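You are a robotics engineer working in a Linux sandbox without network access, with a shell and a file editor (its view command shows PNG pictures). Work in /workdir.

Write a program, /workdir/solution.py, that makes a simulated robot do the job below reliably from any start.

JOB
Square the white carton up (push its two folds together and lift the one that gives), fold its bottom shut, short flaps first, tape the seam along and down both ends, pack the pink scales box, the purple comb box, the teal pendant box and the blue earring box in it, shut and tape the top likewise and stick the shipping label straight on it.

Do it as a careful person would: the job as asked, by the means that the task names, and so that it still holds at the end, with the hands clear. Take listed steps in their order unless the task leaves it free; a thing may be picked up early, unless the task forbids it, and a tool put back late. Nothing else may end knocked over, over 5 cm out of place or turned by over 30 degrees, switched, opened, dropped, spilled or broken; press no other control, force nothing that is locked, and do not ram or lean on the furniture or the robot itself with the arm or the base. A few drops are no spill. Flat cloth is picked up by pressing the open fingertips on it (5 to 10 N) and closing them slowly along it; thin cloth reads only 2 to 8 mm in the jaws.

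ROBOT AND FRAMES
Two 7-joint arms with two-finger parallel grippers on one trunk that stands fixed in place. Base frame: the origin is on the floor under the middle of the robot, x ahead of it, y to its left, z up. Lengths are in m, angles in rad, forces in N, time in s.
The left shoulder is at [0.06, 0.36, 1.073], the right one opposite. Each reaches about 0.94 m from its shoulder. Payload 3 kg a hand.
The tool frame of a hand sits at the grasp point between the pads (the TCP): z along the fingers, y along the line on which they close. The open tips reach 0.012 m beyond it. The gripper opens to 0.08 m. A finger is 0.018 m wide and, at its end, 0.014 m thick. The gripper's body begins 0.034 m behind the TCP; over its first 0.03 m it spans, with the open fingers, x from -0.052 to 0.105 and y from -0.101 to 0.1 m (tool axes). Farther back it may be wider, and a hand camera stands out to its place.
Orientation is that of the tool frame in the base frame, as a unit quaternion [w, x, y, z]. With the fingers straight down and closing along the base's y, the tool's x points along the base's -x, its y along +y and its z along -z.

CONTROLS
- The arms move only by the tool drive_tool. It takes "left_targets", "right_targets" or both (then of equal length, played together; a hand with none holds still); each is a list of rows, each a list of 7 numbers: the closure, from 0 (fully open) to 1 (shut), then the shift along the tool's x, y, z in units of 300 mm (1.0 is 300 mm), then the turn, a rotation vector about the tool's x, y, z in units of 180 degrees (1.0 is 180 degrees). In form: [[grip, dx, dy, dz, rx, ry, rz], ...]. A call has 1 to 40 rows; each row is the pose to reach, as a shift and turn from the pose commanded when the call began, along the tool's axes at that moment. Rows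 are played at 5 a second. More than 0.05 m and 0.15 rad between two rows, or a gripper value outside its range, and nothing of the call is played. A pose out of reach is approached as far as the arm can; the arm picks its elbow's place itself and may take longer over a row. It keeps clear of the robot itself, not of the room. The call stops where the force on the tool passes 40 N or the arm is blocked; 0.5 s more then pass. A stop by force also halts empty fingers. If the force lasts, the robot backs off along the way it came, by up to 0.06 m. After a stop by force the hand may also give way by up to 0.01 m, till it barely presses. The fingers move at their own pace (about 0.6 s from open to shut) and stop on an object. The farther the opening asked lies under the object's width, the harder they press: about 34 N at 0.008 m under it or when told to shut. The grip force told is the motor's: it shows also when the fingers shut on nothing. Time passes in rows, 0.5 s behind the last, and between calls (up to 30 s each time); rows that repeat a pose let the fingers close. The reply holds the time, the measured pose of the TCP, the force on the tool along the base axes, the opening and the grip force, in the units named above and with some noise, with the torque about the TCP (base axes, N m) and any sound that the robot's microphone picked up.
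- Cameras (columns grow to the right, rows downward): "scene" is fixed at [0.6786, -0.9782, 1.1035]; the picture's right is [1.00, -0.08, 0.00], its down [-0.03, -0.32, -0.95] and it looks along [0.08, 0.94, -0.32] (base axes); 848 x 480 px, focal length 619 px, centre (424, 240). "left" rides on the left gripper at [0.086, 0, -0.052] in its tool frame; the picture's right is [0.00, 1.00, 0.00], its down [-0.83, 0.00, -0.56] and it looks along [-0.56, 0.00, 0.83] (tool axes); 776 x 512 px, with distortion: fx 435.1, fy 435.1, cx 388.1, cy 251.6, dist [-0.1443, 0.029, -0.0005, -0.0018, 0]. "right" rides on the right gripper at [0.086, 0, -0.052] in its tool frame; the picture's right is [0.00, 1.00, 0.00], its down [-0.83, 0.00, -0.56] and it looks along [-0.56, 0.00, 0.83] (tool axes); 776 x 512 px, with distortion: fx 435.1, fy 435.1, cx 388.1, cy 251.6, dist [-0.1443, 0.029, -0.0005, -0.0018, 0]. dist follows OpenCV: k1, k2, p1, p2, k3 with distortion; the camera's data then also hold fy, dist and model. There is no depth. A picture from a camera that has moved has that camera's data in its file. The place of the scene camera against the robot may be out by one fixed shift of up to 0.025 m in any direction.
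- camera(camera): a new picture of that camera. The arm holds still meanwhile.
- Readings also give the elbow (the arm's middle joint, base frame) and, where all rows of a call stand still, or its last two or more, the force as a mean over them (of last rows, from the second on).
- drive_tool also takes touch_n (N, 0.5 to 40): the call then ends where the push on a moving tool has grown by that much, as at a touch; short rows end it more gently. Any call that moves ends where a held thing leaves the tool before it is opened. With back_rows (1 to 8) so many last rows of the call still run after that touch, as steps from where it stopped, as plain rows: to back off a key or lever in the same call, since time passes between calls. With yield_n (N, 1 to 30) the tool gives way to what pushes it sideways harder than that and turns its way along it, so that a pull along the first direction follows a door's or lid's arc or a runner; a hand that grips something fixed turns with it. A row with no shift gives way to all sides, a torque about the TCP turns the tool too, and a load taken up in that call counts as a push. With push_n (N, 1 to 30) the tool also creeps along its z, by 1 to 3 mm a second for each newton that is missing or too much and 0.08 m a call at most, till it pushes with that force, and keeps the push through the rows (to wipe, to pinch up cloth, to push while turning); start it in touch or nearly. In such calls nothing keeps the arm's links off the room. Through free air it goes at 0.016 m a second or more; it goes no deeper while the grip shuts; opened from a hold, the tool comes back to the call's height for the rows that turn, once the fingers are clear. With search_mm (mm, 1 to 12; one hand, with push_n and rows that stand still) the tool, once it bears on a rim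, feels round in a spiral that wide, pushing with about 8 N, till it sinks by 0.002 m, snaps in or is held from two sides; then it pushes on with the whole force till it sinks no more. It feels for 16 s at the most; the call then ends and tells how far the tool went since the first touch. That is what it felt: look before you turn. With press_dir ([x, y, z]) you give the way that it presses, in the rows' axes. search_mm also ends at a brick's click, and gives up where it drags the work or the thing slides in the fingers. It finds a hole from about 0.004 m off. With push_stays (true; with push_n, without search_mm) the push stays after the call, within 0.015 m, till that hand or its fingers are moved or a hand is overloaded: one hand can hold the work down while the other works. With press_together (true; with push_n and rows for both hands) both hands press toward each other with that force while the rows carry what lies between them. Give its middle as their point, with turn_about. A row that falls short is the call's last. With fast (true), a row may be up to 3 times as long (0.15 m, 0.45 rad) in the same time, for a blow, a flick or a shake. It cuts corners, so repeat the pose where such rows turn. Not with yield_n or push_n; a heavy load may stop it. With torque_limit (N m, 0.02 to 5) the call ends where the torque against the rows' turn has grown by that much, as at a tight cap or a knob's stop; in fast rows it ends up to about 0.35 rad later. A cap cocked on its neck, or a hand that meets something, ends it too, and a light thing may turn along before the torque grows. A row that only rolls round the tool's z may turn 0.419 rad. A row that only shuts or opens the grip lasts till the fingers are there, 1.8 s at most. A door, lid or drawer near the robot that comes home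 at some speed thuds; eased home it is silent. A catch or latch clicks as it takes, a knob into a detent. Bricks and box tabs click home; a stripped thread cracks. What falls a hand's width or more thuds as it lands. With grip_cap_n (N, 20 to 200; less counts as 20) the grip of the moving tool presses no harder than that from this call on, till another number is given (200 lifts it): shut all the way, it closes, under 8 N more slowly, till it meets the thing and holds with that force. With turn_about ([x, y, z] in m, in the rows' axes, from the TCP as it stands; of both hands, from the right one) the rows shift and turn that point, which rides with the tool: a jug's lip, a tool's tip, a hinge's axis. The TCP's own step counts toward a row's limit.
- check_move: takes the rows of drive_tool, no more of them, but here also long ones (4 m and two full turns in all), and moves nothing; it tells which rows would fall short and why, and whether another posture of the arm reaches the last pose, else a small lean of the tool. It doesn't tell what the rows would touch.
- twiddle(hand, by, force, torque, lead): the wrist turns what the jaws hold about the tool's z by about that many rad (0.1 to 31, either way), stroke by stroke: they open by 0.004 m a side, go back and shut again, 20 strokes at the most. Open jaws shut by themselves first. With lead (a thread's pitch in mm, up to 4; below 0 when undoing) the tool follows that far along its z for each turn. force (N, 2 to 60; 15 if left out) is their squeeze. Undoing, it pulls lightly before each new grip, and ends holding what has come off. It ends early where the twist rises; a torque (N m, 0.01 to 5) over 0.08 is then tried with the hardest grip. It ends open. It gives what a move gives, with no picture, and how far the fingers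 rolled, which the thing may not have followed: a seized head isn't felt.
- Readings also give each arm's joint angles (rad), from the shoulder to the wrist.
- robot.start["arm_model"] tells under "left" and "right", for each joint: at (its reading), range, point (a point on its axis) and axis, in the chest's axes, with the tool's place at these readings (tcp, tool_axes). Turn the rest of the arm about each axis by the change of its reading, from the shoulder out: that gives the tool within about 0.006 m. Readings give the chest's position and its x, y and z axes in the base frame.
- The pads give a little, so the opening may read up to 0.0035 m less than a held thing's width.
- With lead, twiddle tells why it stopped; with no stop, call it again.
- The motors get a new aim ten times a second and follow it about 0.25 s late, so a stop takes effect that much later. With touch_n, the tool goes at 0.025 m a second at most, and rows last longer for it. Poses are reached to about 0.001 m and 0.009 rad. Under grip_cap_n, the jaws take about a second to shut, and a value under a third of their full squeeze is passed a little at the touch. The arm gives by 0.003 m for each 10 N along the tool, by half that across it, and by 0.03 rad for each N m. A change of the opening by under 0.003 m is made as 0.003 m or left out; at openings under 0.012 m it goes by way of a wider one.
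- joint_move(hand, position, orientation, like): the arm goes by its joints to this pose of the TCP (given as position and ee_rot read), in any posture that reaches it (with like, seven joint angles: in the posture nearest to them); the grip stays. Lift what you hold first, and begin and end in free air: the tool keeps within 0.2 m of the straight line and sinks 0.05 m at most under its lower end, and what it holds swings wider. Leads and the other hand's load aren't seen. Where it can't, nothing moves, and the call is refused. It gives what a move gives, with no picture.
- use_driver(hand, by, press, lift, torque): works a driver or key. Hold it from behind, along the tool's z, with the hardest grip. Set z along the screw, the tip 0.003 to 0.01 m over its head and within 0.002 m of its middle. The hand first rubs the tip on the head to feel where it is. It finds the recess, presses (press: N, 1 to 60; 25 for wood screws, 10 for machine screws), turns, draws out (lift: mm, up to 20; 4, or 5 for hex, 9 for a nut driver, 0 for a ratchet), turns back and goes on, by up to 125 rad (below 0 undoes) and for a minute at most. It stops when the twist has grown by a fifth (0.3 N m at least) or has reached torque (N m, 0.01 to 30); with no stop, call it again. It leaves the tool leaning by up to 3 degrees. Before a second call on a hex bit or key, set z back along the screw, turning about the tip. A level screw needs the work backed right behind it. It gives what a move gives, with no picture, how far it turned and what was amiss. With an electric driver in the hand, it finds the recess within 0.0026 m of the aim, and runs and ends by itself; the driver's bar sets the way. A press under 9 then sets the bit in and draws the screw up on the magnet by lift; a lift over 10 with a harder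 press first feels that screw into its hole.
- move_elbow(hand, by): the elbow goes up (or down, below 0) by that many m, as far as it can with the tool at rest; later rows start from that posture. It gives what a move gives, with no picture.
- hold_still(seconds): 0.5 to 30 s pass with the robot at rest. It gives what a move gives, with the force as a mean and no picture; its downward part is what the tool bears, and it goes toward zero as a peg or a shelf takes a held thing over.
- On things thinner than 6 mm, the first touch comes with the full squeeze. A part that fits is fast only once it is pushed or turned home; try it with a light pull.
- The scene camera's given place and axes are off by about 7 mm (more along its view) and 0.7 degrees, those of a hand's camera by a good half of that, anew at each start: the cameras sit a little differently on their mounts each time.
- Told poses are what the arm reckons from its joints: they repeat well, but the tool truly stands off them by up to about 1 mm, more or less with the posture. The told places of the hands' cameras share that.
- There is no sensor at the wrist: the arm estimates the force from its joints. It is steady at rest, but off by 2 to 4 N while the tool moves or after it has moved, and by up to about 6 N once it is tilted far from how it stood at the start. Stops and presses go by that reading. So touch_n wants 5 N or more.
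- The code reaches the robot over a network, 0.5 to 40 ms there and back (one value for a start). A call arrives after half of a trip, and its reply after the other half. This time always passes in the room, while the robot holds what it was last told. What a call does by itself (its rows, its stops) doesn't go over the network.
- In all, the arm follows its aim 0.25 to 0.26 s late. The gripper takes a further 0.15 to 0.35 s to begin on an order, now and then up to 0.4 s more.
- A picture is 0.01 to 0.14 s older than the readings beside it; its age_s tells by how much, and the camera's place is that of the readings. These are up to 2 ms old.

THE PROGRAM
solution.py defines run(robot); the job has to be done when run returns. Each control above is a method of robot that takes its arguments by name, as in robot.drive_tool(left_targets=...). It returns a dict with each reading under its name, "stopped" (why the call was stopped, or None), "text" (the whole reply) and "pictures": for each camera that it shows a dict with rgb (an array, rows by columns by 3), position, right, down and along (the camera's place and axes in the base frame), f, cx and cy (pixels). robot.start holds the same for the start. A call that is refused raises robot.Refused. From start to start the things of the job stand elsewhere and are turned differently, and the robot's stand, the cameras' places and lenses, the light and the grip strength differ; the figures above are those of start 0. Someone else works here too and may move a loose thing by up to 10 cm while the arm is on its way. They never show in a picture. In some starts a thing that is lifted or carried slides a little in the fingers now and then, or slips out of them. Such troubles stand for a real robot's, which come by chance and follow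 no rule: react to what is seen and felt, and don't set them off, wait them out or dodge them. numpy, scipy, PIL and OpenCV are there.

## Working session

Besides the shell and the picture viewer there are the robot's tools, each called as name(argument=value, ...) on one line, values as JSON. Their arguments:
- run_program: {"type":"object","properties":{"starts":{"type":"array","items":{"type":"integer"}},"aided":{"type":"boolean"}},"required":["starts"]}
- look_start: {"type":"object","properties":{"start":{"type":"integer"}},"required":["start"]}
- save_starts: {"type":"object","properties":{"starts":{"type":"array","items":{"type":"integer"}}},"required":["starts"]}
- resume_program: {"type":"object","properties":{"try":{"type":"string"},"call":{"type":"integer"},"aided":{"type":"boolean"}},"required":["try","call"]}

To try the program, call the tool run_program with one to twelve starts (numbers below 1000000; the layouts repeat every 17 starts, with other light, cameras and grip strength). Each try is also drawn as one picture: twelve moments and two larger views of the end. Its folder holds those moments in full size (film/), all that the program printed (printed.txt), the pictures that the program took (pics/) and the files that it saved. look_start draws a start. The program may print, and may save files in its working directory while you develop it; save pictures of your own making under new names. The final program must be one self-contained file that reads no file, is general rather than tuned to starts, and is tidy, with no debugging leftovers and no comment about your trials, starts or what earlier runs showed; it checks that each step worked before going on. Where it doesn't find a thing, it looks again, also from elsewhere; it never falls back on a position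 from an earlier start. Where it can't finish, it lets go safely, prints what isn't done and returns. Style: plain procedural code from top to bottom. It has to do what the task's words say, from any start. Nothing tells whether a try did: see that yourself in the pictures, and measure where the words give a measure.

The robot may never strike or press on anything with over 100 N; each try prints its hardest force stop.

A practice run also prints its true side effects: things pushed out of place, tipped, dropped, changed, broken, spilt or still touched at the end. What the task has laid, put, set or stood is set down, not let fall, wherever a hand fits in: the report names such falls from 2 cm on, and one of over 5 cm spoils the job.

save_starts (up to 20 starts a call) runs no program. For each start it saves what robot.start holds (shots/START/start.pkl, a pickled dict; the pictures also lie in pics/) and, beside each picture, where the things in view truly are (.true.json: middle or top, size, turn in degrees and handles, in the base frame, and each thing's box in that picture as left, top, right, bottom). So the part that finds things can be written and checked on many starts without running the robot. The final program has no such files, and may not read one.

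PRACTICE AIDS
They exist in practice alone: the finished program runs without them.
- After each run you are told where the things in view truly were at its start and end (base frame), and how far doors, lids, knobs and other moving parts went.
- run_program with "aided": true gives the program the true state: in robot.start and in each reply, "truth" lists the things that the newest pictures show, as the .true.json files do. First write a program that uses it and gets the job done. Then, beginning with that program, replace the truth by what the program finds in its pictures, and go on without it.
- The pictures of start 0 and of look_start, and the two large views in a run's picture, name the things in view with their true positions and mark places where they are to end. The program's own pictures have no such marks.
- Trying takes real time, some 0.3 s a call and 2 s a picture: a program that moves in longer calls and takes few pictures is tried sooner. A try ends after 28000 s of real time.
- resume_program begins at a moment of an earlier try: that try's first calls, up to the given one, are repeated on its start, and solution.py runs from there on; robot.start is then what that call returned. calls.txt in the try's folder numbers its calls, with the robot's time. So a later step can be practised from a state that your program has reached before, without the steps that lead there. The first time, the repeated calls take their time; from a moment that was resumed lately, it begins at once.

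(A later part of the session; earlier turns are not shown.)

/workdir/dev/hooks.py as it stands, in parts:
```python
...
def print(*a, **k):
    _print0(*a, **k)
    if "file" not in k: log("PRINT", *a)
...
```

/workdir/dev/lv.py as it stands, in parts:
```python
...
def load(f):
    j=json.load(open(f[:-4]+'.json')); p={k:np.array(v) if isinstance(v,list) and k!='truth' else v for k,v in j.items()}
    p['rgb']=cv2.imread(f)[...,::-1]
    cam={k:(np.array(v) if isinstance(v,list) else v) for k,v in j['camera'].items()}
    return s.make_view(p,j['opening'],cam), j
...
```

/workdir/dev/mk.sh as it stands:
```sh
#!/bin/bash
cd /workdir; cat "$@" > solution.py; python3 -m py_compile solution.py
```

```bash
cd /workdir && cat dev/cover.py && cat dev/x_fall.py && cat src/mk.sh
```

```text
exec(open('/workdir/dev/vt.py').read())
import kin
latest["chest position"]=np.array([0,0,1.073]); shape_carton(sys.argv[1],WORK); things['label']=placed(.83,.07,.815)
class Got(Exception): pass
def grip(**k): pass
def travel(h,right): pass
_r=roomiest
def roomiest(p,o):
    raise Got(_r(p,o))
def q_at(T):
    return kin.follow('right',[pose([.58,-.48,1.08],axes()),at_height(T,1.04)],verbose=False)[-1][0]
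for kind in sys.argv[2:]:
  print(kind,'heading',*['%4d'%h for h in range(-180,180,30)])
  for x,y in ((.62,-.45),(.72,-.36),(.72,-.5),(.8,-.36),(.8,-.55),(.86,-.36),(.86,-.55),(.86,-.2)):
    row=[]
    for h in range(-180,180,30):
        G={'tail':placed(x,y,.793,h)@on_roll(-20),'nose':placed(x,y,.793,h)@on_roll(50),'flat':placed(x,y,.769,h)@inv(ROLL),'up':placed(x,y,.769,h)@pose([0,0,0],rot(X,180))@inv(ROLL)}[kind]
        if gap(apply(G,cloud(solids['gun'])),others('gun'))<-0.005: row.append('   x'); continue
        try:
            if abs(G[2,2])<.5: lay_gun_flat(G)
            elif room_for([G@GRIP if G[2,2]>0 else G@OVER@FAR_GRIP],.05)<.015: slide_gun_out(G)
            else: row.append('   .'); continue
        except Got as g:
            P=g.args[0]; e=max(e for _,e in kin.follow('right',P,q_at(P[0]),False)); row.append('  ok' if e<.003 else '%4d'%(e*1000))
        except Trouble: row.append('  --')
    print('%.2f %.2f  '%(x,y),*row,flush=True)

# experiment: let the gun go at steep pitches, then recover
PITCHES = [90, 86, 82, 78]
def go():
    survey_ok = "gun" in things
    shape_carton("bottom up", things["carton"]); S = raised(true_up("bottom up"), 0.0535); park("left"); home = None
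    for p in PITCHES:
        log("#### FALL", p)
        take_gun(); home = things["gun"] if home is None else home
        move(right=raised(aims["right"], 0.025), step=0.01)
        move(right=[tipped_up(q) for q in np.linspace(0, p, 10)] @ GRIP, step=0.02, turn=0.09, rest=2)
        jaws["right"] = 0.08
        try: drive({"right": [aims["right"], aims["right"] @ pose(-0.035 * Z)]})
        except Trouble as t: log("T", t)
        snap("scene", "fell")
        return_gun(home)
STEPS[3] = ("fall", go)
FROM = "092_start45"
#!/bin/bash
# mk.sh: final build. mk.sh dev [LAST] [extra.py]: with hooks
cd /workdir; cat src/[a-h]_*.py > solution.py
if [ "$1" = dev ]; then cat dev/hooks.py >> solution.py; echo "LAST, SCENE = ${2:-99}, True" >> solution.py; [ -n "$3" ] && cat $3 >> solution.py; fi
python3 -c "import solution" && wc -l solution.py
```

```bash
cd /workdir && cat src/a_geo.py src/b_move.py src/d_things.py src/h_run.py
```

```text
"""Squares a flat carton up, shuts and tapes its bottom, packs four boxes, shuts and tapes its top and labels it.

Lengths are in m and forces in N; angles are in degrees unless said otherwise. Poses are 4 x 4 matrices.
"""
import cv2
import numpy as np
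from scipy.ndimage import map_coordinates
from scipy.optimize import minimize
from scipy.spatial.transform import Rotation

X, Y, Z = np.eye(3)
inv = np.linalg.inv
norm = np.linalg.norm


class Trouble(Exception):
    """A step did not go as it should."""


class Slipped(Trouble):
    """What a hand held has left its fingers."""


# ---------------------------------------------------------------- geometry

def unit(v):
    return np.asarray(v, float) / norm(v)


def rot(axis, degrees):
    return Rotation.from_rotvec(unit(axis) * np.radians(degrees)).as_matrix()


def pose(p, R=np.eye(3)):
    T = np.eye(4)
    T[:3, :3], T[:3, 3] = R, p
    return T


def placed(x, y, z, yaw=0.0):
    return pose([x, y, z], rot(Z, yaw))


def raised(T, height):
    return pose(height * Z) @ T


def at_height(T, height):
    return raised(T, height - T[2, 3])


def yaw_of(T):
    return np.degrees(np.arctan2(T[1, 0], T[0, 0]))


def apply(T, points):
    return np.asarray(points, float) @ T[:3, :3].T + T[:3, 3]


def between(A, B, share):
    turn = Rotation.from_matrix(A[:3, :3].T @ B[:3, :3]).as_rotvec()
    return pose(A[:3, 3] + share * (B[:3, 3] - A[:3, 3]), A[:3, :3] @ Rotation.from_rotvec(share * turn).as_matrix())


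def close(A, B, distance, angle):
    turn = Rotation.from_matrix(A[:3, :3].T @ B[:3, :3]).magnitude()
    return norm(A[:3, 3] - B[:3, 3]) < distance and np.degrees(turn) < angle


def axes(yaw=0.0, lean=0.0):
    """Tool axes: fingers down and camera toward the robot, turned by yaw, the fingers leant to the camera's side."""
    return rot(Z, yaw) @ rot(Y, 180 + lean)


def tips(point, R, spot=(0, 0, 0.012)):
    """The tool pose with axes R that puts a spot of the fingers (in tool axes) on a point."""
    return pose(np.asarray(point) - R @ spot, R)


def to_numbers(T):
    """A tool pose as place, tilt from straight down and yaw (rad). Straight lines in these never wind the wrist up."""
    tilt = np.cross(-Z, T[:3, 2])
    tilt *= np.arccos(np.clip(-T[2, 2], -1, 1)) / max(norm(tilt), 1e-9)
    yaw = np.radians(yaw_of(Rotation.from_rotvec(-tilt).as_matrix() @ T[:3, :3] @ axes()))
    return np.r_[T[:3, 3], tilt[:2], (yaw + 3.6) % (2 * np.pi) - 3.6]


def to_pose(numbers):
    return pose(numbers[:3], Rotation.from_rotvec([*numbers[3:5], 0]).as_matrix() @ axes(np.degrees(numbers[5])))


# ---------------------------------------------------------------- moving

HANDS = ("left", "right")
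SIDE = {"left": 1, "right": -1}
ELBOW_IN = [0.95, 0.75, -1.05, 1.9, 1.4, 1.6, 1.2]  # the left arm's joint angles (rad) with the elbow turned inward
latest = {}  # the robot, and the newest of its readings
aims = {}  # the pose last asked of each hand
jaws = {}  # the opening last asked of each hand
sounds = []  # what the microphone has picked up


def ask(control, **arguments):
    try:
        latest.update(getattr(latest["robot"], control)(**arguments))
    except latest["robot"].Refused as refusal:
        raise Trouble(f"the robot refused a move: {refusal}") from None
    for line in latest["text"].splitlines():
        if line.startswith("heard"):
            sounds.extend(line.replace(",", " ").split()[1:])


def tool(hand):
    w, x, y, z = latest[hand + "_ee_rot"]
    return pose(latest[hand + "_position"], Rotation.from_quat([x, y, z, w]).as_matrix())


def force(hand):
    return np.array(latest[hand + "_contact_force"])


def width(hand):
    return latest[hand + "_grip_width"]


def row(hand, T):
    change = inv(aims[hand]) @ T
    turn = Rotation.from_matrix(change[:3, :3]).as_rotvec()
    return np.r_[1 - jaws[hand] / 0.08, change[:3, 3] / 0.3, turn / np.pi].tolist()


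def drive(paths, **options):
    """Plays one list of poses for each hand. Returns True if it ended at a touch that was asked for."""
    for first in range(0, max(map(len, paths.values())), 40):
        part = {hand: path[first:first + 40] for hand, path in paths.items()}
        ask("drive_tool", **{hand + "_targets": [row(hand, T) for T in path] for hand, path in part.items()}, **options)
        stop, short = latest["stopped"], "out of reach" in latest["text"]
        for hand, path in part.items():
            aims[hand] = tool(hand) if stop or short else path[-1]
        if stop and "as much as was asked" in latest["text"]:
            return True
        if stop and "left the tool" in stop:
            raise Slipped("a held thing slipped out of the fingers")
        if stop or (short and not all(close(aims[hand], path[-1], 0.015, 4) for hand, path in part.items())):
            raise Trouble(f"the arm stopped: {stop or 'a pose is out of reach'}")
    return False


def move(left=None, right=None, step=0.04, turn=0.13, rest=0, **options):
    """Takes the hands through a pose or a list of poses, by at most step (m) and turn (rad) a row."""
    goals = {hand: [to_numbers(T) for T in [aims[hand], *np.reshape(goal, (-1, 4, 4))]]
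             for hand, goal in zip(HANDS, (left, right)) if goal is not None}
    paths = {hand: [] for hand in goals}
    for k in range(1, max(map(len, goals.values()))):
        legs = {hand: (way[min(k, len(way)) - 1], way[min(k, len(way) - 1)]) for hand, way in goals.items()}
        rows = max(max(norm((b - a)[:3]) / step, (norm((b - a)[3:5]) + abs(b - a)[5]) / turn) for a, b in legs.values())
        for hand, (a, b) in legs.items():
            paths[hand] += [to_pose(q) for q in np.linspace(a, b, int(rows + 1.999) + (rows < 0.001))[1:]]
    return drive({hand: path + path[-1:] * rest for hand, path in paths.items()}, **options)


def move_both(pairs, **options):
    return move([pair[0] for pair in pairs], [pair[1] for pair in pairs], **options)


def grip(left=None, right=None, **options):
    openings = {hand: opening for hand, opening in zip(HANDS, (left, right)) if opening is not None}
    jaws.update(openings)
    drive({hand: [aims[hand]] for hand in openings}, **options)


def settle(hand):
    """In free air, takes out what the arm's aim has drifted by at stops."""
    goal = aims[hand]
    if not close(goal, tool(hand), 0.0012, 0.6):
        aims[hand] = tool(hand)
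        move(**{hand: goal}, rest=1)


def tuck_elbow(goal):
    """Takes the left hand high above a goal in a posture that keeps the elbow inward, off the room's wall."""
    if latest["left_elbow"][1] < 0.3 and close(aims["left"], goal, 0.25, 45):
        return
    move(left=at_height(aims["left"], max(1.08, aims["left"][2, 3])))
    T = at_height(goal, 1.08)
    x, y, z, w = Rotation.from_matrix(T[:3, :3]).as_quat()
    for _ in range(4):
        try:
            ask("joint_move", hand="left", position=T[:3, 3].tolist(), orientation=[w, x, y, z], like=ELBOW_IN)
            aims["left"] = tool("left")
            return
        except Trouble:  # there is no way from here, so part of it is gone by the tool
            move(left=between(aims["left"], T, 0.3))


def travel(height, **goals):
    """Takes hands up to a height, across and down to their goals in free air."""
    move(**{hand: [at_height(T, max(height, T[2, 3])) for T in (aims[hand], goal)] + [goal]
            for hand, goal in goals.items()}, rest=1)
    for hand in goals:
        settle(hand)


def park(*hands):
    """Lifts hands clear of everything and takes them to their own side."""
    for hand in hands:
        travel(1.08, **{hand: pose([0.58, 0.35 * SIDE[hand] - 0.13, 1.08], axes())})


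def reachable(hand, T):
    shoulder = latest["chest position"] + np.array([0.06, 0.36 * SIDE[hand], 0])
    return norm(apply(T, [0, 0, -0.21]) - shoulder) < 0.795


# ---------------------------------------------------------------- the things on the table

TABLE = 0.74  # height of the table top
BOXES = {"pink": (0.1, 0.055, 0.032), "purple": (0.11, 0.05, 0.024), "teal": (0.07, 0.05, 0.028),
         "blue": (0.055, 0.05, 0.03)}

# The carton's lowest and highest corner at each stage, from the middle of its walls.
SHAPES = {"flat": ([-0.136, -0.207, -0.007], [0.136, 0.207, 0.003]),
          "lying": ([-0.136, -0.0888, -0.1235], [0.136, 0.0888, 0.1235]),
          "standing": ([-0.1235, -0.0888, -0.136], [0.1235, 0.0888, 0.136]),
          "bottom up": ([-0.1235, -0.0888, -0.136], [0.1235, 0.0888, 0.0535]),
          "on end": ([-0.136, -0.0888, -0.1235], [0.0535, 0.0888, 0.1235]),
          "open": ([-0.1235, -0.0888, -0.052], [0.1235, 0.0888, 0.136]),
          "shut": ([-0.1235, -0.0888, -0.052], [0.1235, 0.0888, 0.0535])}

# What each thing looks like, and the room it takes as blocks (lowest and highest corner), in its own frame.
models = {name: [block(name, size)] for name, size in BOXES.items()}
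models["gun"] = [drum("teal", 0.0345, 0.0092, 0.0365, 0.0259, 0.026),
                 block("teal", (0.121, 0.019, 0.032), (-0.092, -0.017, 0), 0.006)]
models["label"] = [block("paper", (0.114, 0.076, 0.0002), spacing=0.004),
                   block("black", (0.118, 0.12, 0.075), (0.03, 0, -0.0375), 0.016)]
solids = {name: [(-np.array(size) / 2, np.array(size) / 2)] for name, size in BOXES.items()}
solids["gun"] = [([-0.153, -0.028, -0.029], [-0.03, -0.005, 0.017]), ([-0.035, -0.045, -0.029], [0.09, 0.03, 0.029]),
                 ([-0.002, 0.03, -0.029], [0.074, 0.063, 0.029]), ([0.09, -0.063, -0.029], [0.154, 0.03, 0.029])]
solids["label"] = [([-0.03, -0.06, -0.075], [0.09, 0.06, 0.002]), ([-0.057, -0.04, -0.004], [-0.03, 0.04, 0.002])]

things = {}  # the poses of the things that are on the table
cameras = {}


def look(hand):
    ask("camera", camera=hand)
    return make_view(latest["pictures"][hand], width(hand), cameras[hand])


def see(name, views, radius=0.13):
    """Looks for a thing around its last place. Notes its pose and returns True if it is there."""
    last = things[name]
    spread, step = {"gun": (180, 0.008), "label": (60, 0.008), "carton": (45, 0.012)}.get(name, (90, 0.008))
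    best = search(views, models[name], last[:3, 3], radius, yaw_of(last) + np.arange(-spread, spread, 9), step)
    unmoved = refine(views, models[name], last, step / 2)
    found, fit = unmoved if unmoved[1] > max(0.45, best[1] - 0.1) else best
    if fit > 0.45:
        things[name] = found
    return fit > 0.45


def locate(name, hand, height=0.98):
    """Finds a thing from above its last place, else from places along the table."""
    x, y = things[name][:2, 3]
    above = (min(x - 0.02 - 0.8 * (height - 0.98), 0.74), y, height, 0.13)
    for x, y, z, radius in [above] + [(0.56, y + dy, 1.1, 0.45) for dy in (0, 0.18, -0.18)]:
        spot = pose([x, y, z], axes())
        if reachable(hand, spot):
            travel(height, **{hand: spot})
            view = look(hand)
            if see(name, [view], radius):
                return view
    raise Trouble(f"the {name} {'box ' * (name in BOXES)}is not to be seen")


def shape_carton(stage, T):
    """Notes the carton's stage and place. Flaps are narrower than their walls; those on top are left out."""
    low, high = np.array(SHAPES[stage])
    colour, points, first, second = block("white", high - low, (low + high) / 2)
    along, up, top = {"flat": (1, 0, 1), "lying": (2, 0, 0.11), "on end": (2, 0, 0.11)}.get(stage, (0, 2, 0.048))
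    points[abs(points[:, up]) > 0.054, along] *= 1 - 0.004 / high[along]
    if stage == "flat":  # it gapes a little toward its right fold
        points[:, 2] -= 0.02 * points[:, 1] * (points[:, 2] > -0.006)
    keep = points[:, 2] < top
    models["carton"] = [(colour, points[keep], first[keep], second[keep])]
    solids["carton"] = [(low, high)]
    things["carton"] = at_height(T, TABLE - low[2])


def locate_carton(slopes=(0,)):
    """Both hands stand off at the erect carton's sides and look at it. slopes: how its long walls may lean."""
    colour, points, *normals = models["carton"][0]
    shapes = [[(colour, points + slope * (points[:, 2:] - points[:, 2].min()) * Y, *normals)] for slope in slopes]
    for height, lean, radius in ((0.93, 85, 0.12), (1.05, 68, 0.25)):
        x, y = things["carton"][:2, 3]
        spots = {hand: pose([x, min(y + side * 0.28, 0.17), height], axes(side * 90, lean))
                 for hand, side in SIDE.items()}
        tuck_elbow(spots["left"])
        travel(0, **spots)
        views = [look(hand) for hand in HANDS]
        rough, _ = search(views, models["carton"], things["carton"][:3, 3], radius, np.arange(-45, 45, 9), 0.012)
        (left, left_fit), (right, right_fit) = (best_of(refine([view], shape, rough, 0.01) for shape in shapes)
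                                                for view in views)
        if min(left_fit, right_fit) > 0.4 and close(left, right, 0.035, 8):
            things["carton"] = between(left, right, 0.5)
            return things["carton"]
    raise Trouble("the carton does not have the shape it should")


def survey():
    """Calibrates the hand cameras and finds everything on the table."""
    pictures = {hand: [latest["pictures"][hand]] for hand in HANDS}
    for x, left, right in ((0.55, 0.3, -0.5), (0.62, 0.12, -0.26)):
        move(pose([x, left, 1.08], axes()), pose([x, right, 1.08], axes()), rest=1)
        for hand in HANDS:
            ask("camera", camera=hand)
            pictures[hand].append(latest["pictures"][hand])
    views = {}
    for hand in HANDS:
        cameras[hand] = calibrate(pictures[hand], width(hand))
        views[hand] = [make_view(picture, width(hand), cameras[hand]) for picture in pictures[hand][1:]]
    shape_carton("flat", placed(0.7, -0.2, 0))
    things["gun"] = placed(0.75, -0.5, TABLE + 0.029)
    things["label"] = placed(0.8, 0.15, TABLE + 0.075)
    things.update({name: placed(0.72, 0.2, TABLE + size[2] / 2) for name, size in BOXES.items()})
    for name in things:
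        hand = "right" if name in ("carton", "gun") else "left"
        if not see(name, views[hand], 0.3):
            locate(name, hand, 1.05)


# ---------------------------------------------------------------- keeping clear

def cloud(blocks, spacing=0.012):
    """Points that fill blocks."""
    grids = [[np.linspace(a, b, int((b - a) / spacing) + 2) for a, b in zip(low, high)] for low, high in blocks]
    return np.concatenate([np.stack(np.meshgrid(*grid), axis=-1).reshape(-1, 3) for grid in grids])


BODY = np.concatenate([cloud([([-0.025, -0.102, -0.11], [0.025, 0.102, -0.036]),
                              ([-0.052, -0.02, -0.098], [-0.025, 0.02, -0.058]),
                              ([0.025, -0.015, -0.072], [0.108, 0.015, -0.034])]),
                       cloud([([-0.045, -0.045, -0.22], [0.045, 0.045, -0.11])], 0.025)])
FINGER = cloud([([-0.009, 0, -0.015], [0.009, 0.014, 0.012]), ([-0.01, 0, -0.036], [0.01, 0.026, -0.018])])


def hand_points(T, opening):
    finger = FINGER + opening / 2 * Y
    return apply(T, np.concatenate([BODY, finger, finger * [1, -1, 1]]))


def obstacles(*names):
    return [(things[name], low, high) for name in names for low, high in solids[name]]


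def others(name):
    """All that stands on the table but one thing, and the board at the table's far side."""
    return obstacles(*(other for other in things if other != name)) + [(np.eye(4), [0.96, -0.45, 0], [2, 0.1, 2])]


def gap(points, blocks):
    """The least distance of points from blocks; below 0 where they reach into one."""
    least = np.inf
    for T, low, high in blocks:
        local = (points - T[:3, 3]) @ T[:3, :3]
        outside = np.maximum(low - local, local - high)
        least = min(least, (norm(np.maximum(outside, 0), axis=1) + np.minimum(outside.max(1), 0)).min())
    return least


# ---------------------------------------------------------------- the job

STEPS = [("find the things", survey),
         ("square the carton up", square_up),
         ("fold the bottom shut", lambda: fold_flaps("standing")),
         ("tape the bottom", lambda: tape_seam("bottom up")),
         ("turn the carton over", turn_over),
         ("pack the boxes", pack_boxes),
         ("fold the top shut", lambda: fold_flaps("open")),
         ("tape the top", lambda: tape_seam("shut")),
         ("stick the label on", stick_label)]


def let_go():
    """Sets down what a hand still holds, and lifts both hands clear."""
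    for hand in HANDS:
        try:
            if jaws[hand] == 0 and width(hand) > 0.01:
                move(**{hand: at_height(aims[hand], TABLE + 0.02)}, step=0.005, touch_n=6)
                grip(**{hand: width(hand) + 0.015})
            move(**{hand: aims[hand] @ pose(-0.04 * Z)}, step=0.01)
            park(hand)
        except Trouble as trouble:
            print(f"The {hand} hand is not clear, because {trouble}.")


def run(robot):
    latest.update(robot.start, robot=robot)
    for hand in HANDS:
        aims[hand], jaws[hand] = tool(hand), 0.08
    for number, (_, step) in enumerate(STEPS):
        try:
            step()
        except Trouble as trouble:
            let_go()
            print(f"Stopped because {trouble}. Not done: {', '.join(name for name, _ in STEPS[number:])}.")
            return
    print("The carton is packed, taped and labelled.")
```

```bash
cd /workdir && diff dev/g_tape_103.py src/g_tape.py | head -220; cat dev/vt.py; cat dev/hooks.py
```

```text
5a6,7
> OVER = pose([0, -0.033, 0], rot(X, 180))  # turns the gun over about its handle
> FAR_GRIP = pose([-0.016, 0, 0.005]) @ GRIP  # clear of the plate when that is on top
206a209,213
> def on_roll(pitch):
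>     """The pose of the gun that stands on its roll, pitched nose down, from the middle of the roll."""
>     return pose([0, 0, 0], rot(Y, pitch) @ rot(X, -90)) @ inv(ROLL)
> 
> 
208c215
<     """Looks from three places for the gun, which may lie flat or stand on its roll at any pitch. Returns its pose."""
---
>     """Looks from three places for the gun, which may lie on either side or stand on its roll. Returns its pose."""
212a220,224
>     hub, handle = models["gun"]
>     roll = drum("brown", *ROLL[:2, 3], 0.053, -0.025, 0.025)
>     plate = prism("white", [(-0.036, -0.03), (0.144, -0.062), (0.066, 0.026), (-0.036, 0.026)], -0.029, -0.028)
>     ways = [(np.eye(4), [hub, handle]), (pose(-0.002 * Z, rot(Y, -4) @ rot(X, 180)), [handle, plate]),
>             *((raised(on_roll(pitch), 0.024), [handle, roll]) for pitch in (-20, 10, 30, 50))]
214,216c226,227
<     on_roll = [pose(0.024 * Z, rot(Y, pitch) @ rot(X, -90)) @ inv(ROLL) for pitch in range(-20, 51, 10)]
<     for A in [np.eye(4), *on_roll]:
<         model = [(colour, apply(A, points), a @ A[:3, :3].T, b @ A[:3, :3].T) for colour, points, a, b in models["gun"]]
---
>     for A, parts in ways:
>         model = [(colour, apply(A, points), a @ A[:3, :3].T, b @ A[:3, :3].T) for colour, points, a, b in parts]
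220c231
<     if fit < 0.35:
---
>     if fit < 0.4:
225c236
< def room_for(poses, opening, blocks=()):
---
> def room_for(poses, opening):
229c240
<     blocks = [*blocks, *others("gun"), (raised(things["carton"], 0.06), *solids["carton"][0])]
---
>     blocks = [*others("gun"), (raised(things["carton"], 0.06), *solids["carton"][0])]
233c244
< def roomiest(paths, opening, blocks=()):
---
> def roomiest(paths, opening):
235c246
<     path, room = best_of((path, min(room_for(path, opening, blocks), 0.025)) for path in paths)
---
>     path, room = best_of((path, min(room_for(path, opening), 0.025)) for path in paths)
239c250
<     travel(1.04, right=raised(path[0], 0.04))
---
>     travel(1.04, right=raised(path[0], 0.06))
243,251c254,259
< def lay_gun_flat(G):
<     """Pushes the gun, which stands on its roll at G, over onto its plate."""
<     R = pose((G @ ROLL)[:3, 3], np.column_stack([np.cross(G[:3, 2], Z), G[:3, 2], Z]))
<     arc = ((0.062, 0.024), (0.041, 0.024), (0.021, 0.042), (0, 0.053), (-0.03, 0.058))  # a level push only slides it
<     paths = [[tips(apply(R, [x, y, z]), axes(yaw, lean)) for y, z in arc]
<              for lean in (0, -20, 20) for x in (0, -0.015, 0.015) for yaw in range(-90, 150, 10)]
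<     path = roomiest(paths, 0, [(G, *solids["gun"][part]) for part in (0, 3)])
<     if not move(right=path[0], step=0.005, touch_n=8):
<         move(right=path, step=0.004, rest=5, touch_n=12)
---
> def ways_out(G):
>     """Ways for the roll of the gun at G into the open, where the nose is turned ahead as far as may be."""
>     (x, y, z), yaw = (G @ ROLL)[:3, 3], yaw_of(G)
>     for turn in (90, 45, 0):
>         yield [placed(x, y, z, yaw), placed(x, -0.5, z, yaw),
>                *(placed(0.74, -0.5, z, yaw - share * np.clip(yaw, -turn, turn)) for share in (0, 0.5, 1))]
255,263c263,267
<     """Slides the gun, which lies at G, into the open with two fingertips on its roll, and turns its nose ahead."""
<     start = G @ ROLL
<     x, _, z = start[:3, 3]
<     yaw = yaw_of(start)
<     slides = [start, placed(x, -0.5, z, yaw)] + [placed(0.76, -0.5, z, yaw - np.clip(yaw, -k, k)) for k in (0, 45, 90)]
<     spots = [tips(start[:3, 3] + 0.026 * Z, axes(turn, lean), (-0.009 * np.sign(lean), 0, 0.012))
<              for lean in (0, -20, 20) for turn in range(-90, 150, 10)]
<     path = roomiest([[T @ inv(start) @ spot for T in slides] for spot in spots], 0.05)
<     if move(right=raised(path[0], -0.008), step=0.003, touch_n=5):
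---
>     """Slides the gun, which lies at G, into the open with two fingertips on its roll."""
>     spots = [tips(0.026 * Z, axes(turn, lean), (-0.009 * np.sign(lean), 0, 0.012))
>              for lean in (0, -20, 20) for turn in range(0, 360, 15)]
>     path = roomiest([[T @ spot for T in way] for way in ways_out(G) for spot in spots], 0.05)
>     if move(right=raised(path[0], -0.012), step=0.003, touch_n=5):
267a272,298
> def lay_gun_flat(G):
>     """Takes the gun, which stands at G, by the faces of its roll, slides it into the open and tips it on its plate."""
>     middle, edge = placed(*(G @ ROLL)[:3, 3], yaw_of(G)), pose([0, -0.027, -0.053])
>     ends = [(G, *solids["gun"][part]) for part in (0, 3)]
>     grasps = [tips([0, 0, 0], axes(turn, lean), 0.028 * Z) for lean in (0, -20, 20, -40, 40) for turn in (0, 180)]
>     grasps = [grasp for grasp in grasps if gap(hand_points(middle @ grasp, 0.06), ends) > 0.008]
>     tipping = [edge @ pose(0.003 * Z, rot(X, angle)) @ inv(edge) for angle in (15, 30, 45)]
>     path = roomiest([[T @ grasp for T in [*way, *(way[-1] @ tipping)]] for way in ways_out(G) for grasp in grasps], 0.08)
>     if not move(right=path[0], step=0.005, touch_n=8):
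>         grip(right=0)
>         move(right=path, step=0.008, turn=0.06, touch_n=20)
>         grip(right=0.08)
>         move(right=aims["right"] @ pose(-0.07 * Z), step=0.005)
> 
> 
> def stand_gun_up(G):
>     """Takes the gun, which lies at G with its plate up, by the handle and stands it on its roll."""
>     if not move(right=roomiest([[G @ OVER @ FAR_GRIP]], 0.05), step=0.005, touch_n=8):
>         grip(right=0)
>         standing = placed(0.74, -0.5, TABLE + 0.053) @ on_roll(45) @ OVER @ FAR_GRIP
>         way = [tipped_up(pitch) @ FAR_GRIP for pitch in range(0, 91, 10)]
>         move(right=[raised(aims["right"], 0.025), *way, raised(standing, 0.03)], step=0.02, turn=0.09, rest=2)
>         move(right=raised(standing, -0.01), step=0.003, touch_n=6)
>         grip(right=0.05)
>         move(right=aims["right"] @ pose(-0.07 * Z), step=0.01)
> 
> 
270c301
<     for _ in range(6):
---
>     for _ in range(8):
271a303
>             grip(right=0.08)
273c305
<             if G[2, 2] < 0.5:
---
>             if abs(G[2, 2]) < 0.5:
275c307
<             elif room_for([G @ GRIP], 0.05) < 0.015:
---
>             elif room_for([G @ GRIP if G[2, 2] > 0 else G @ OVER @ FAR_GRIP], 0.05) < 0.015:
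276a309,310
>             elif G[2, 2] < 0:
>                 stand_gun_up(G)
import sys,pickle,json,glob,time; sys.path.insert(0,'/workdir/dev')
for f in ('a_geo','b_move','c_vis','d_things','e_boxes','f_carton','g_tape'): exec(open('/workdir/src/%s.py'%f).read())
import os; os.chdir('/workdir')
from col import truthof
np.set_printoptions(suppress=True,precision=4,linewidth=200)
def tool_of(r,h):
    w,x,y,z=r[h+'_ee_rot']; return pose(r[h+'_position'],Rotation.from_quat([x,y,z,w]).as_matrix())
def shot(s,h,cam=None):
    r=pickle.load(open('/workdir/shots/%d/start.pkl'%s,'rb')); p=r['pictures'][h]
    v=make_view(p,r[h+'_grip_width'],cam or calib(s,h)); v['rgb']=p['rgb']; return v
def draw(v,items,scale=1):
    im=cv2.resize(v['rgb'][...,::-1],None,fx=scale,fy=scale,interpolation=cv2.INTER_CUBIC)
    for model,T in items:
        eye=apply(inv(T),v['eye'][:3,3])
        for c,P,a,b in model:
            rim=(((eye-P)*a).sum(1)>0)!=(((eye-P)*b).sum(1)>0)
            for u,w in zip(*project(v,apply(T,P[rim]))):
                if np.isfinite(u): cv2.circle(im,(int((u+.5)*scale),int((w+.5)*scale)),1,(0,0,255),-1)
    return im
def mont(ims,cols,path='/workdir/dev/m.jpg'):
    ims=list(ims)+[ims[0]*0]*(-len(ims)%cols); cv2.imwrite(path,np.vstack([np.hstack(ims[i:i+cols]) for i in range(0,len(ims),cols)]))
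def runview(f,cam=None,w=0.08):
    j=json.load(open(f.replace('.png','.json'))); j['rgb']=cv2.imread(f.replace('.json','.png'))[...,::-1].copy()
    w=j.get('opening',w)
    if j.get('camera') and cam is None: cam={k:np.array(x) for k,x in j['camera'].items()}
    v=make_view(j,w,cam or calib(int(f.split('start')[1].split('/')[0]),'left' if '_left_' in f else 'right')); v['rgb']=j['rgb']; v['things']={k:np.array(x) for k,x in j.get('things',{}).items()}; v['hands']={k:np.array(x) for k,x in j.get('hands',{}).items()}; v['truth']={t['name']:t for t in j.get('truth') or []}; return v

CAL=pickle.load(open('dev/cal.pkl','rb')) if os.path.exists('dev/cal.pkl') else {}
def calib(s,h):
    if (s,h) not in CAL:
        r=pickle.load(open('/workdir/shots/%d/start.pkl'%s,'rb')); CAL[s,h]=calibrate([r['pictures'][h]],r[h+'_grip_width']); pickle.dump(CAL,open('dev/cal.pkl','wb'))
    return CAL[s,h]

def layer(v,k): return cv2.cvtColor(np.uint8(np.nan_to_num(v[k],nan=.5).clip(0,1)*255),cv2.COLOR_GRAY2BGR)
def rv(run,n): return runview(glob.glob('/workdir/runs/%03d_*/v%03d_*.png'%(run,n))[0]) if isinstance(run,int) else runview(glob.glob('/workdir/runs/%s*/v%03d_*.png'%(run,n))[0])


# ======================= development hooks =======================
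import sys, json, pickle, glob, time, traceback
LOG = open("log.txt", "w"); CK = open("ck.pkl", "wb"); D = {"n": 0, "calls": 0, "T": {}, "last": {}}
NAMES = {"pink": "pink scales box", "purple": "purple comb box", "teal": "teal pendant box", "blue": "blue earring box", "gun": "teal tape gun", "label": "shipping label"}
def log(*a): print(*a, file=LOG, flush=True)
def where():
    f = sys._getframe(2); out = []
    while f and f.f_code.co_name != "run":
        if f.f_code.co_name not in ("ask", "drive", "move", "move_both", "<listcomp>", "<lambda>", "<dictcomp>", "<genexpr>", "_ask", "_see", "_look", "_wrapped"): out.append(f)
        f = f.f_back
    return "/".join(g.f_code.co_name for g in out[:2][::-1]) + ":%d" % (out[0].f_lineno if out else 0)
def carton_text(T):
    c = T.get("white carton")
    return "" if not c else "C%s y%s t%s %s" % (c["centre"], c["yaw"], c["tilt"], " ".join("%s=%d" % ("".join(w[0].upper() if w == "back" else w[0] for w in k.split()[2:4]), round(t["now"])) for k, t in sorted(T.items()) if "now" in t and abs(t["now"]) > 1.5 and k.split()[2:4] not in (["back", "wall"], ["right", "wall"])))
def truth_changes():
    T = D["T"] = {t["name"]: t for t in latest.get("truth") or []}; out = []
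    now = {"carton": carton_text(T), **{k: "%s%s y%s t%s" % (k, T[n]["centre"], T[n]["yaw"], T[n]["tilt"]) for k, n in NAMES.items() if n in T}}
    for k, s in now.items():
        if s and D["last"].get(k) != s: out.append(s); D["last"][k] = s
    return "; ".join(out).replace(", ", " ").replace(" 0.", " .").replace("[0.", "[.").replace("-0.", "-.")
_ask0, _see0, _look0 = ask, see, look
def _ask(control, **a):
    D["calls"] += 1
    try: _ask0(control, **a)
    except Trouble as e: log("REFUSED", where(), e); raise
    ch = truth_changes()
    if control != "camera":
        hs = [h for h in HANDS if h + "_targets" in a] or HANDS
        extra = [l[:140] for l in latest["text"].split("\n") if not l.startswith(("left_", "right_", "chest", "t:", "truth", "left joints", "right joints")) and l.strip()]
        extra = ["TOUCH" if "as much as was asked" in l else l for l in extra]
        log("%d t%.0f %s" % (D["calls"], latest["t"], where()), *["%s%s F%s T%.2f w%.1f e%.0f,%.0f" % (h[0], np.round(np.array(latest[h + "_position"]) * 1000).astype(int).tolist(), np.round(force(h)).astype(int).tolist(), latest[h + "_wrist_torque"][1], width(h) * 1000, latest[h + "_elbow"][1] * 100, latest[h + "_elbow"][2] * 100) for h in hs], *extra)
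    if ch: log("     =", ch)
def _see(name, views, radius=0.13):
    t0 = time.process_time(); ok = _see0(name, views, radius); T = things[name]; t = D["T"].get(NAMES.get(name)); err = ""
    if t: err = "err %s %.0f" % (np.round((T[:3, 3] - t["centre"]) * 1000).astype(int), (yaw_of(T) - t["yaw"] + 45) % 90 - 45)
    log("   see", name, ok, "%.2f" % D.get("fit", 0), T[:2, 3].round(4), "%.1f" % yaw_of(T), err, "%.1fs" % (time.process_time() - t0))
    return ok
_search0 = search
def search(*a):
    r = _search0(*a); D["fit"] = r[1]; return r
def snap(cam, tag=""):
    ask("camera", camera=cam); keep(cam, tag)
def keep(cam, tag):
    D["n"] += 1; p = latest["pictures"][cam]; nm = "v%03d_%s_%s" % (D["n"], cam, tag)
    cv2.imwrite(nm + ".png", p["rgb"][..., ::-1])
    json.dump({**{k: np.asarray(v).tolist() for k, v in p.items() if k != "rgb"}, "truth": latest.get("truth"), "hands": {h: tool(h).tolist() for h in HANDS}, "opening": width(cam) if cam in HANDS else 0, "things": {k: v.tolist() for k, v in things.items()}, "camera": {k: np.asarray(v).tolist() for k, v in cameras.get(cam, {}).items()}}, open(nm + ".json", "w"))
    log("   pic", nm)
def _look(hand):
    v = _look0(hand); keep(hand, where().split("/")[-1].split(":")[0]); return v
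_refine0 = refine
def refine(views, model, *a):
    r = _refine0(views, model, *a)
    if sys._getframe(1).f_code.co_name == "<genexpr>": log("   fit %.2f" % r[1], r[0][:2, 3].round(4), "%.1f" % yaw_of(r[0]))
    return r
_print0 = print
def print(*a, **k):
    _print0(*a, **k)
    if "file" not in k: log("PRINT", *a)
_lc0 = locate_carton
def locate_carton(*a):
    K = _lc0(*a); T = D["T"]; log("   carton seen", K[:2, 3].round(4), "%.1f" % yaw_of(K)); return K
_sh0 = see_handle
def see_handle():
    r = _sh0(); g = D["T"].get("teal tape gun"); log("   handle", (r[0][:3, 3] * 1000).round(), r[0][2, 0].round(3), "plate %.0f" % (r[1] * 1000), g and (apply(inv(tool("right")), g["centre"]) * 1000).round()); return r
ask, see, look = _ask, _see, _look
STATE = ("aims", "jaws", "things", "cameras", "models", "solids")
def run(robot):
    latest.update(robot.start, robot=robot); first = 0; t0 = time.time()
    for hand in HANDS: aims[hand], jaws[hand] = tool(hand), 0.08
    if latest["t"] > 0:
        best = None
        for f in sorted(glob.glob("/workdir/runs/%s/ck.pkl" % globals().get("FROM", "*"))):
            with open(f, "rb") as fh:
                while True:
                    try: e = pickle.load(fh)
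                    except Exception: break
                    if abs(e["t"] - latest["t"]) < 20 and np.abs(np.array(e["at"]) - [latest[h + "_position"] for h in HANDS]).max() < 0.002 and (best is None or abs(e["t"] - latest["t"]) <= abs(best["t"] - latest["t"])): best = e
        first = best["step"]; D["calls"] = best["calls"]
        for k in STATE:
            if k in best: globals()[k].update(best[k])
    for number, (name, step) in list(enumerate(STEPS))[first:LAST]:
        pickle.dump({"step": number, "t": latest["t"], "calls": D["calls"], "at": [latest[h + "_position"] for h in HANDS], **{k: globals()[k] for k in STATE}}, CK); CK.flush()
        log("#### STEP %d %s at call %d t%.0f real %.0f" % (number, name, D["calls"], latest["t"], time.time() - t0))
        try:
            if number and SCENE: snap("scene", "step%d" % number)
            step()
        except Trouble as trouble:
            log("TROUBLE", trouble, [(f.name, f.lineno) for f in traceback.extract_tb(trouble.__traceback__)][1:]); log([latest[h + "_joint angles"] for h in HANDS], [latest[h + "_elbow"] for h in HANDS]); print("TROUBLE", name, trouble)
            snap("scene", "trouble"); snap("left", "trouble"); snap("right", "trouble"); return
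    snap("scene", "end"); log("DONE real %.0f" % (time.time() - t0))
_ff0 = find_fallen_gun
def find_fallen_gun():
    G = _ff0(); g = D["T"].get("teal tape gun"); log("FOUND", G[:3, 3].round(3), "yaw %.0f pitch %.0f up %.0f" % (yaw_of(G), -np.degrees(np.arcsin(G[2, 0])), G[2, 2]), g and (g["centre"], g["yaw"])); return G
```

```bash
cd /workdir && cat dev/kin.py; python3 - <<'E'
import pickle
r=pickle.load(open('shots/0/start.pkl','rb'))
for h in ('left','right'):
    m=r['arm_model'][h]
    print(h,[j['range'] for j in m['joints']] if 'joints' in m else m)
E
time python3 dev/cover.py "bottom up" tail nose; grep -n "to_numbers\|to_pose" src/*.py
```

```text
import numpy as np, pickle
from scipy.spatial.transform import Rotation as Rot
ST=pickle.load(open('/workdir/shots/0/start.pkl','rb')); AM=ST['arm_model']; CH=np.array([0,0,1.073])
def rod(a,t):
    K=np.array([[0,-a[2],a[1]],[a[2],0,-a[0]],[-a[1],a[0],0]]); return np.eye(3)+np.sin(t)*K+(1-np.cos(t))*K@K
M={h:dict(at=np.array(m['at']),rng=np.array(m['range']),pt=np.array(m['point'])+CH,ax=np.array([np.array(a)/np.linalg.norm(a) for a in m['axis']]),tcp=np.array(m['tcp'])+CH,R=Rot.from_matrix(np.array(m['tool_axes']).T).as_matrix()) for h,m in AM.items()}
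def fk(h,q):
    m=M[h]; R=np.eye(3); t=np.zeros(3); P=[];A=[]
    for i in range(7):
        P.append(R@m['pt'][i]+t); A.append(R@m['ax'][i])
        Ri=rod(m['ax'][i],q[i]-m['at'][i]); t=t+R@(m['pt'][i]-Ri@m['pt'][i]); R=R@Ri
    T=np.eye(4); T[:3,:3]=R@m['R']; T[:3,3]=R@m['tcp']+t
    return T,np.array(P),np.array(A)
def ik(h,T,q,it=60,mid=0.0):
    m=M[h]; q=np.array(q,float); lo,hi=m['rng'].T
    for k in range(it):
        F,P,A=fk(h,q)
        e=np.r_[T[:3,3]-F[:3,3],0.3*Rot.from_matrix(T[:3,:3]@F[:3,:3].T).as_rotvec()]
        if np.linalg.norm(e)<2e-4 and k>2: break
        J=np.vstack([np.cross(A,F[:3,3]-P).T,0.3*A.T])
        n=np.linalg.norm(e); e2=e*min(1,0.08/max(n,1e-9))
        w=np.ones(7)
        for _ in range(3):
            Jw=J*w; Ji=Jw.T@np.linalg.inv(Jw@Jw.T+1e-4*np.eye(6)); dq=w*(Ji@e2)
            bad=((q+dq<lo)|(q+dq>hi))&(w>0)
            if not bad.any(): break
            w[bad]=0
        s=(q-(lo+hi)/2)/((hi-lo)/2); g=-mid*s**5
        dq+=g-np.linalg.pinv(J,1e-3)@(J@g)
        q=np.clip(q+dq,lo,hi)
    return q,np.linalg.norm(e)
def between(A,B,s):
    w=Rot.from_matrix(A[:3,:3].T@B[:3,:3]).as_rotvec(); T=np.eye(4)
    T[:3,3]=A[:3,3]+s*(B[:3,3]-A[:3,3]); T[:3,:3]=A[:3,:3]@Rot.from_rotvec(s*w).as_matrix(); return T
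def follow(h,Ts,q=None,verbose=True):
    q=M[h]['at'] if q is None else q; out=[]
    for T in Ts:
        A=fk(h,q)[0]; worst=0
        n=int(max(np.linalg.norm(A[:3,3]-T[:3,3])/0.05,Rot.from_matrix(A[:3,:3].T@T[:3,:3]).magnitude()/0.2))+1
        for i in range(n):
            q,e=ik(h,between(A,T,(i+1)/n),q,25,0.15); worst=max(worst,e)
        lo,hi=M[h]['rng'].T
        if verbose: print(h,np.round(T[:3,3],3),'err %.3f worst %.3f'%(e,worst),np.round(q,2),'margin %.2f j%d'%(np.minimum(q-lo,hi-q).min(),np.minimum(q-lo,hi-q).argmin()+1))
        out.append((q,e))
    return out
if __name__=='__main__':
    print(fk('left',[0.298, 0.862, 0.077, 1.127, -0.065, 1.159, 0.374])[0])
    print(fk('right',[0.485, 0.585, -0.239, 1.733, -0.358, 0.215, 0.656])[0])
left {'at': [0.26389, -0.02583, 0.10071, 2.2314, 0.00384, 0.93759, 0.36303], 'range': [[-2.86234, 2.86234], [-1.72788, 1.72788], [-2.86234, 2.86234], [0.10472, 3.03687], [-2.86234, 2.86234], [-0.57596, 3.12414], [-3.64774, 2.07694]], 'point': [[0.06, 0.36, 0.0], [0.06, 0.36, 0.0], [0.0521, 0.3621, 0.3159], [0.1292, 0.3327, 0.318], [0.4639, 0.2054, 0.1567], [0.4639, 0.2054, 0.1567], [0.546, 0.1743, 0.0496]], 'axis': [[0.0, 0.0, -1.0], [0.2608, 0.9654, 0.0], [0.0249, -0.0067, -0.9997], [0.3565, 0.9343, 0.0026], [-0.7528, 0.2856, 0.593], [0.3544, 0.9351, -0.0005], [0.0017, -0.0001, 1.0]], 'slides': [False, False, False, False, False, False, False], 'tcp': [0.5458, 0.1743, -0.0504], 'tool_axes': [[-1.0, -0.0008, 0.0017], [-0.0008, 1.0, 0.0001], [-0.0017, 0.0001, -1.0]]}
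right {'at': [0.13509, -0.21502, 0.11938, 2.39058, 0.03089, 0.96377, 0.23387], 'range': [[-2.86234, 2.86234], [-1.72788, 1.72788], [-2.86234, 2.86234], [0.10472, 3.03687], [-2.86234, 2.86234], [-0.57596, 3.12414], [-3.64774, 2.07694]], 'point': [[0.06, -0.36, 0.0], [0.06, -0.36, 0.0], [-0.0068, -0.3691, 0.3087], [0.0712, -0.3486, 0.3262], [0.4233, -0.262, 0.1752], [0.4233, -0.262, 0.1752], [0.509, -0.2416, 0.0683]], 'axis': [[0.0, 0.0, 1.0], [-0.1346, 0.9909, 0.0], [-0.2114, -0.0287, 0.977], [-0.2489, 0.9682, -0.0254], [0.7995, 0.1906, -0.5697], [-0.2319, 0.9727, -0.0001], [0.0009, 0.0001, -1.0]], 'slides': [False, False, False, False, False, False, False], 'tcp': [0.5091, -0.2416, -0.0317], 'tool_axes': [[-1.0, -0.0002, -0.0009], [-0.0002, 1.0, 0.0001], [0.0009, 0.0001, -1.0]]}
tail heading -180 -150 -120  -90  -60  -30    0   30   60   90  120  150
0.62 -0.45     --   --   ok   ok   ok   ok   ok   ok   ok   ok   --   --
0.72 -0.36     --   --   --    x    x   ok   ok   ok   ok   ok   --   --
0.72 -0.50     --   --   ok   ok   ok   ok   ok   ok   ok   ok   --   --
0.80 -0.36      x    x   --   ok    x   ok   ok   ok   ok   ok   --    x
0.80 -0.55     --   --   --   ok   ok   ok   ok   ok   ok   ok   --   --
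0.86 -0.36      x    x    x   --    x    x    x    x   ok   --   --    x
0.86 -0.55     --    x    x   --   ok   ok   ok   ok   --   --   --   --
0.86 -0.20      x    x    x   --    x    x    x    x   --   --    x    x
nose heading -180 -150 -120  -90  -60  -30    0   30   60   90  120  150
0.62 -0.45     ok   ok   ok   ok   ok   --   --   --   --   --   --   ok
0.72 -0.36     ok   ok   ok   ok   ok   --   --   --   --   --   --   ok
0.72 -0.50     ok   ok   ok   ok   ok   --   --   --   --   --   --   ok
0.80 -0.36     ok   ok   ok   ok   --   --   --   --   --   --   --   ok
0.80 -0.55     ok   ok   ok   ok   --   --   --   --   --   --   --   ok
0.86 -0.36      x   ok   ok   --   --    x    x    x   --   --   --    x
0.86 -0.55     ok   ok   --   --   --   --   --   --   --   --   --   ok
0.86 -0.20      x   --   --   --   --    x    x    x   --   --   --    x
src/a_geo.py:80:def to_numbers(T):
src/a_geo.py:88:def to_pose(numbers):
src/b_move.py:62:    goals = {hand: [to_numbers(T) for T in [aims[hand], *np.reshape(goal, (-1, 4, 4))]]
src/b_move.py:69:            paths[hand] += [to_pose(q) for q in np.linspace(a, b, int(rows + 1.999) + (rows < 0.001))[1:]]
src/e_boxes.py:44:        return (-170 < np.degrees(to_numbers(T)[5]) < 70 and reachable("left", T)
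src/g_tape.py:238:    if not all(reachable("right", T) and -100 < np.degrees(to_numbers(T)[5]) < 150 for T in poses):
real	0m4.916s
user	0m5.006s
sys	0m0.084s
```

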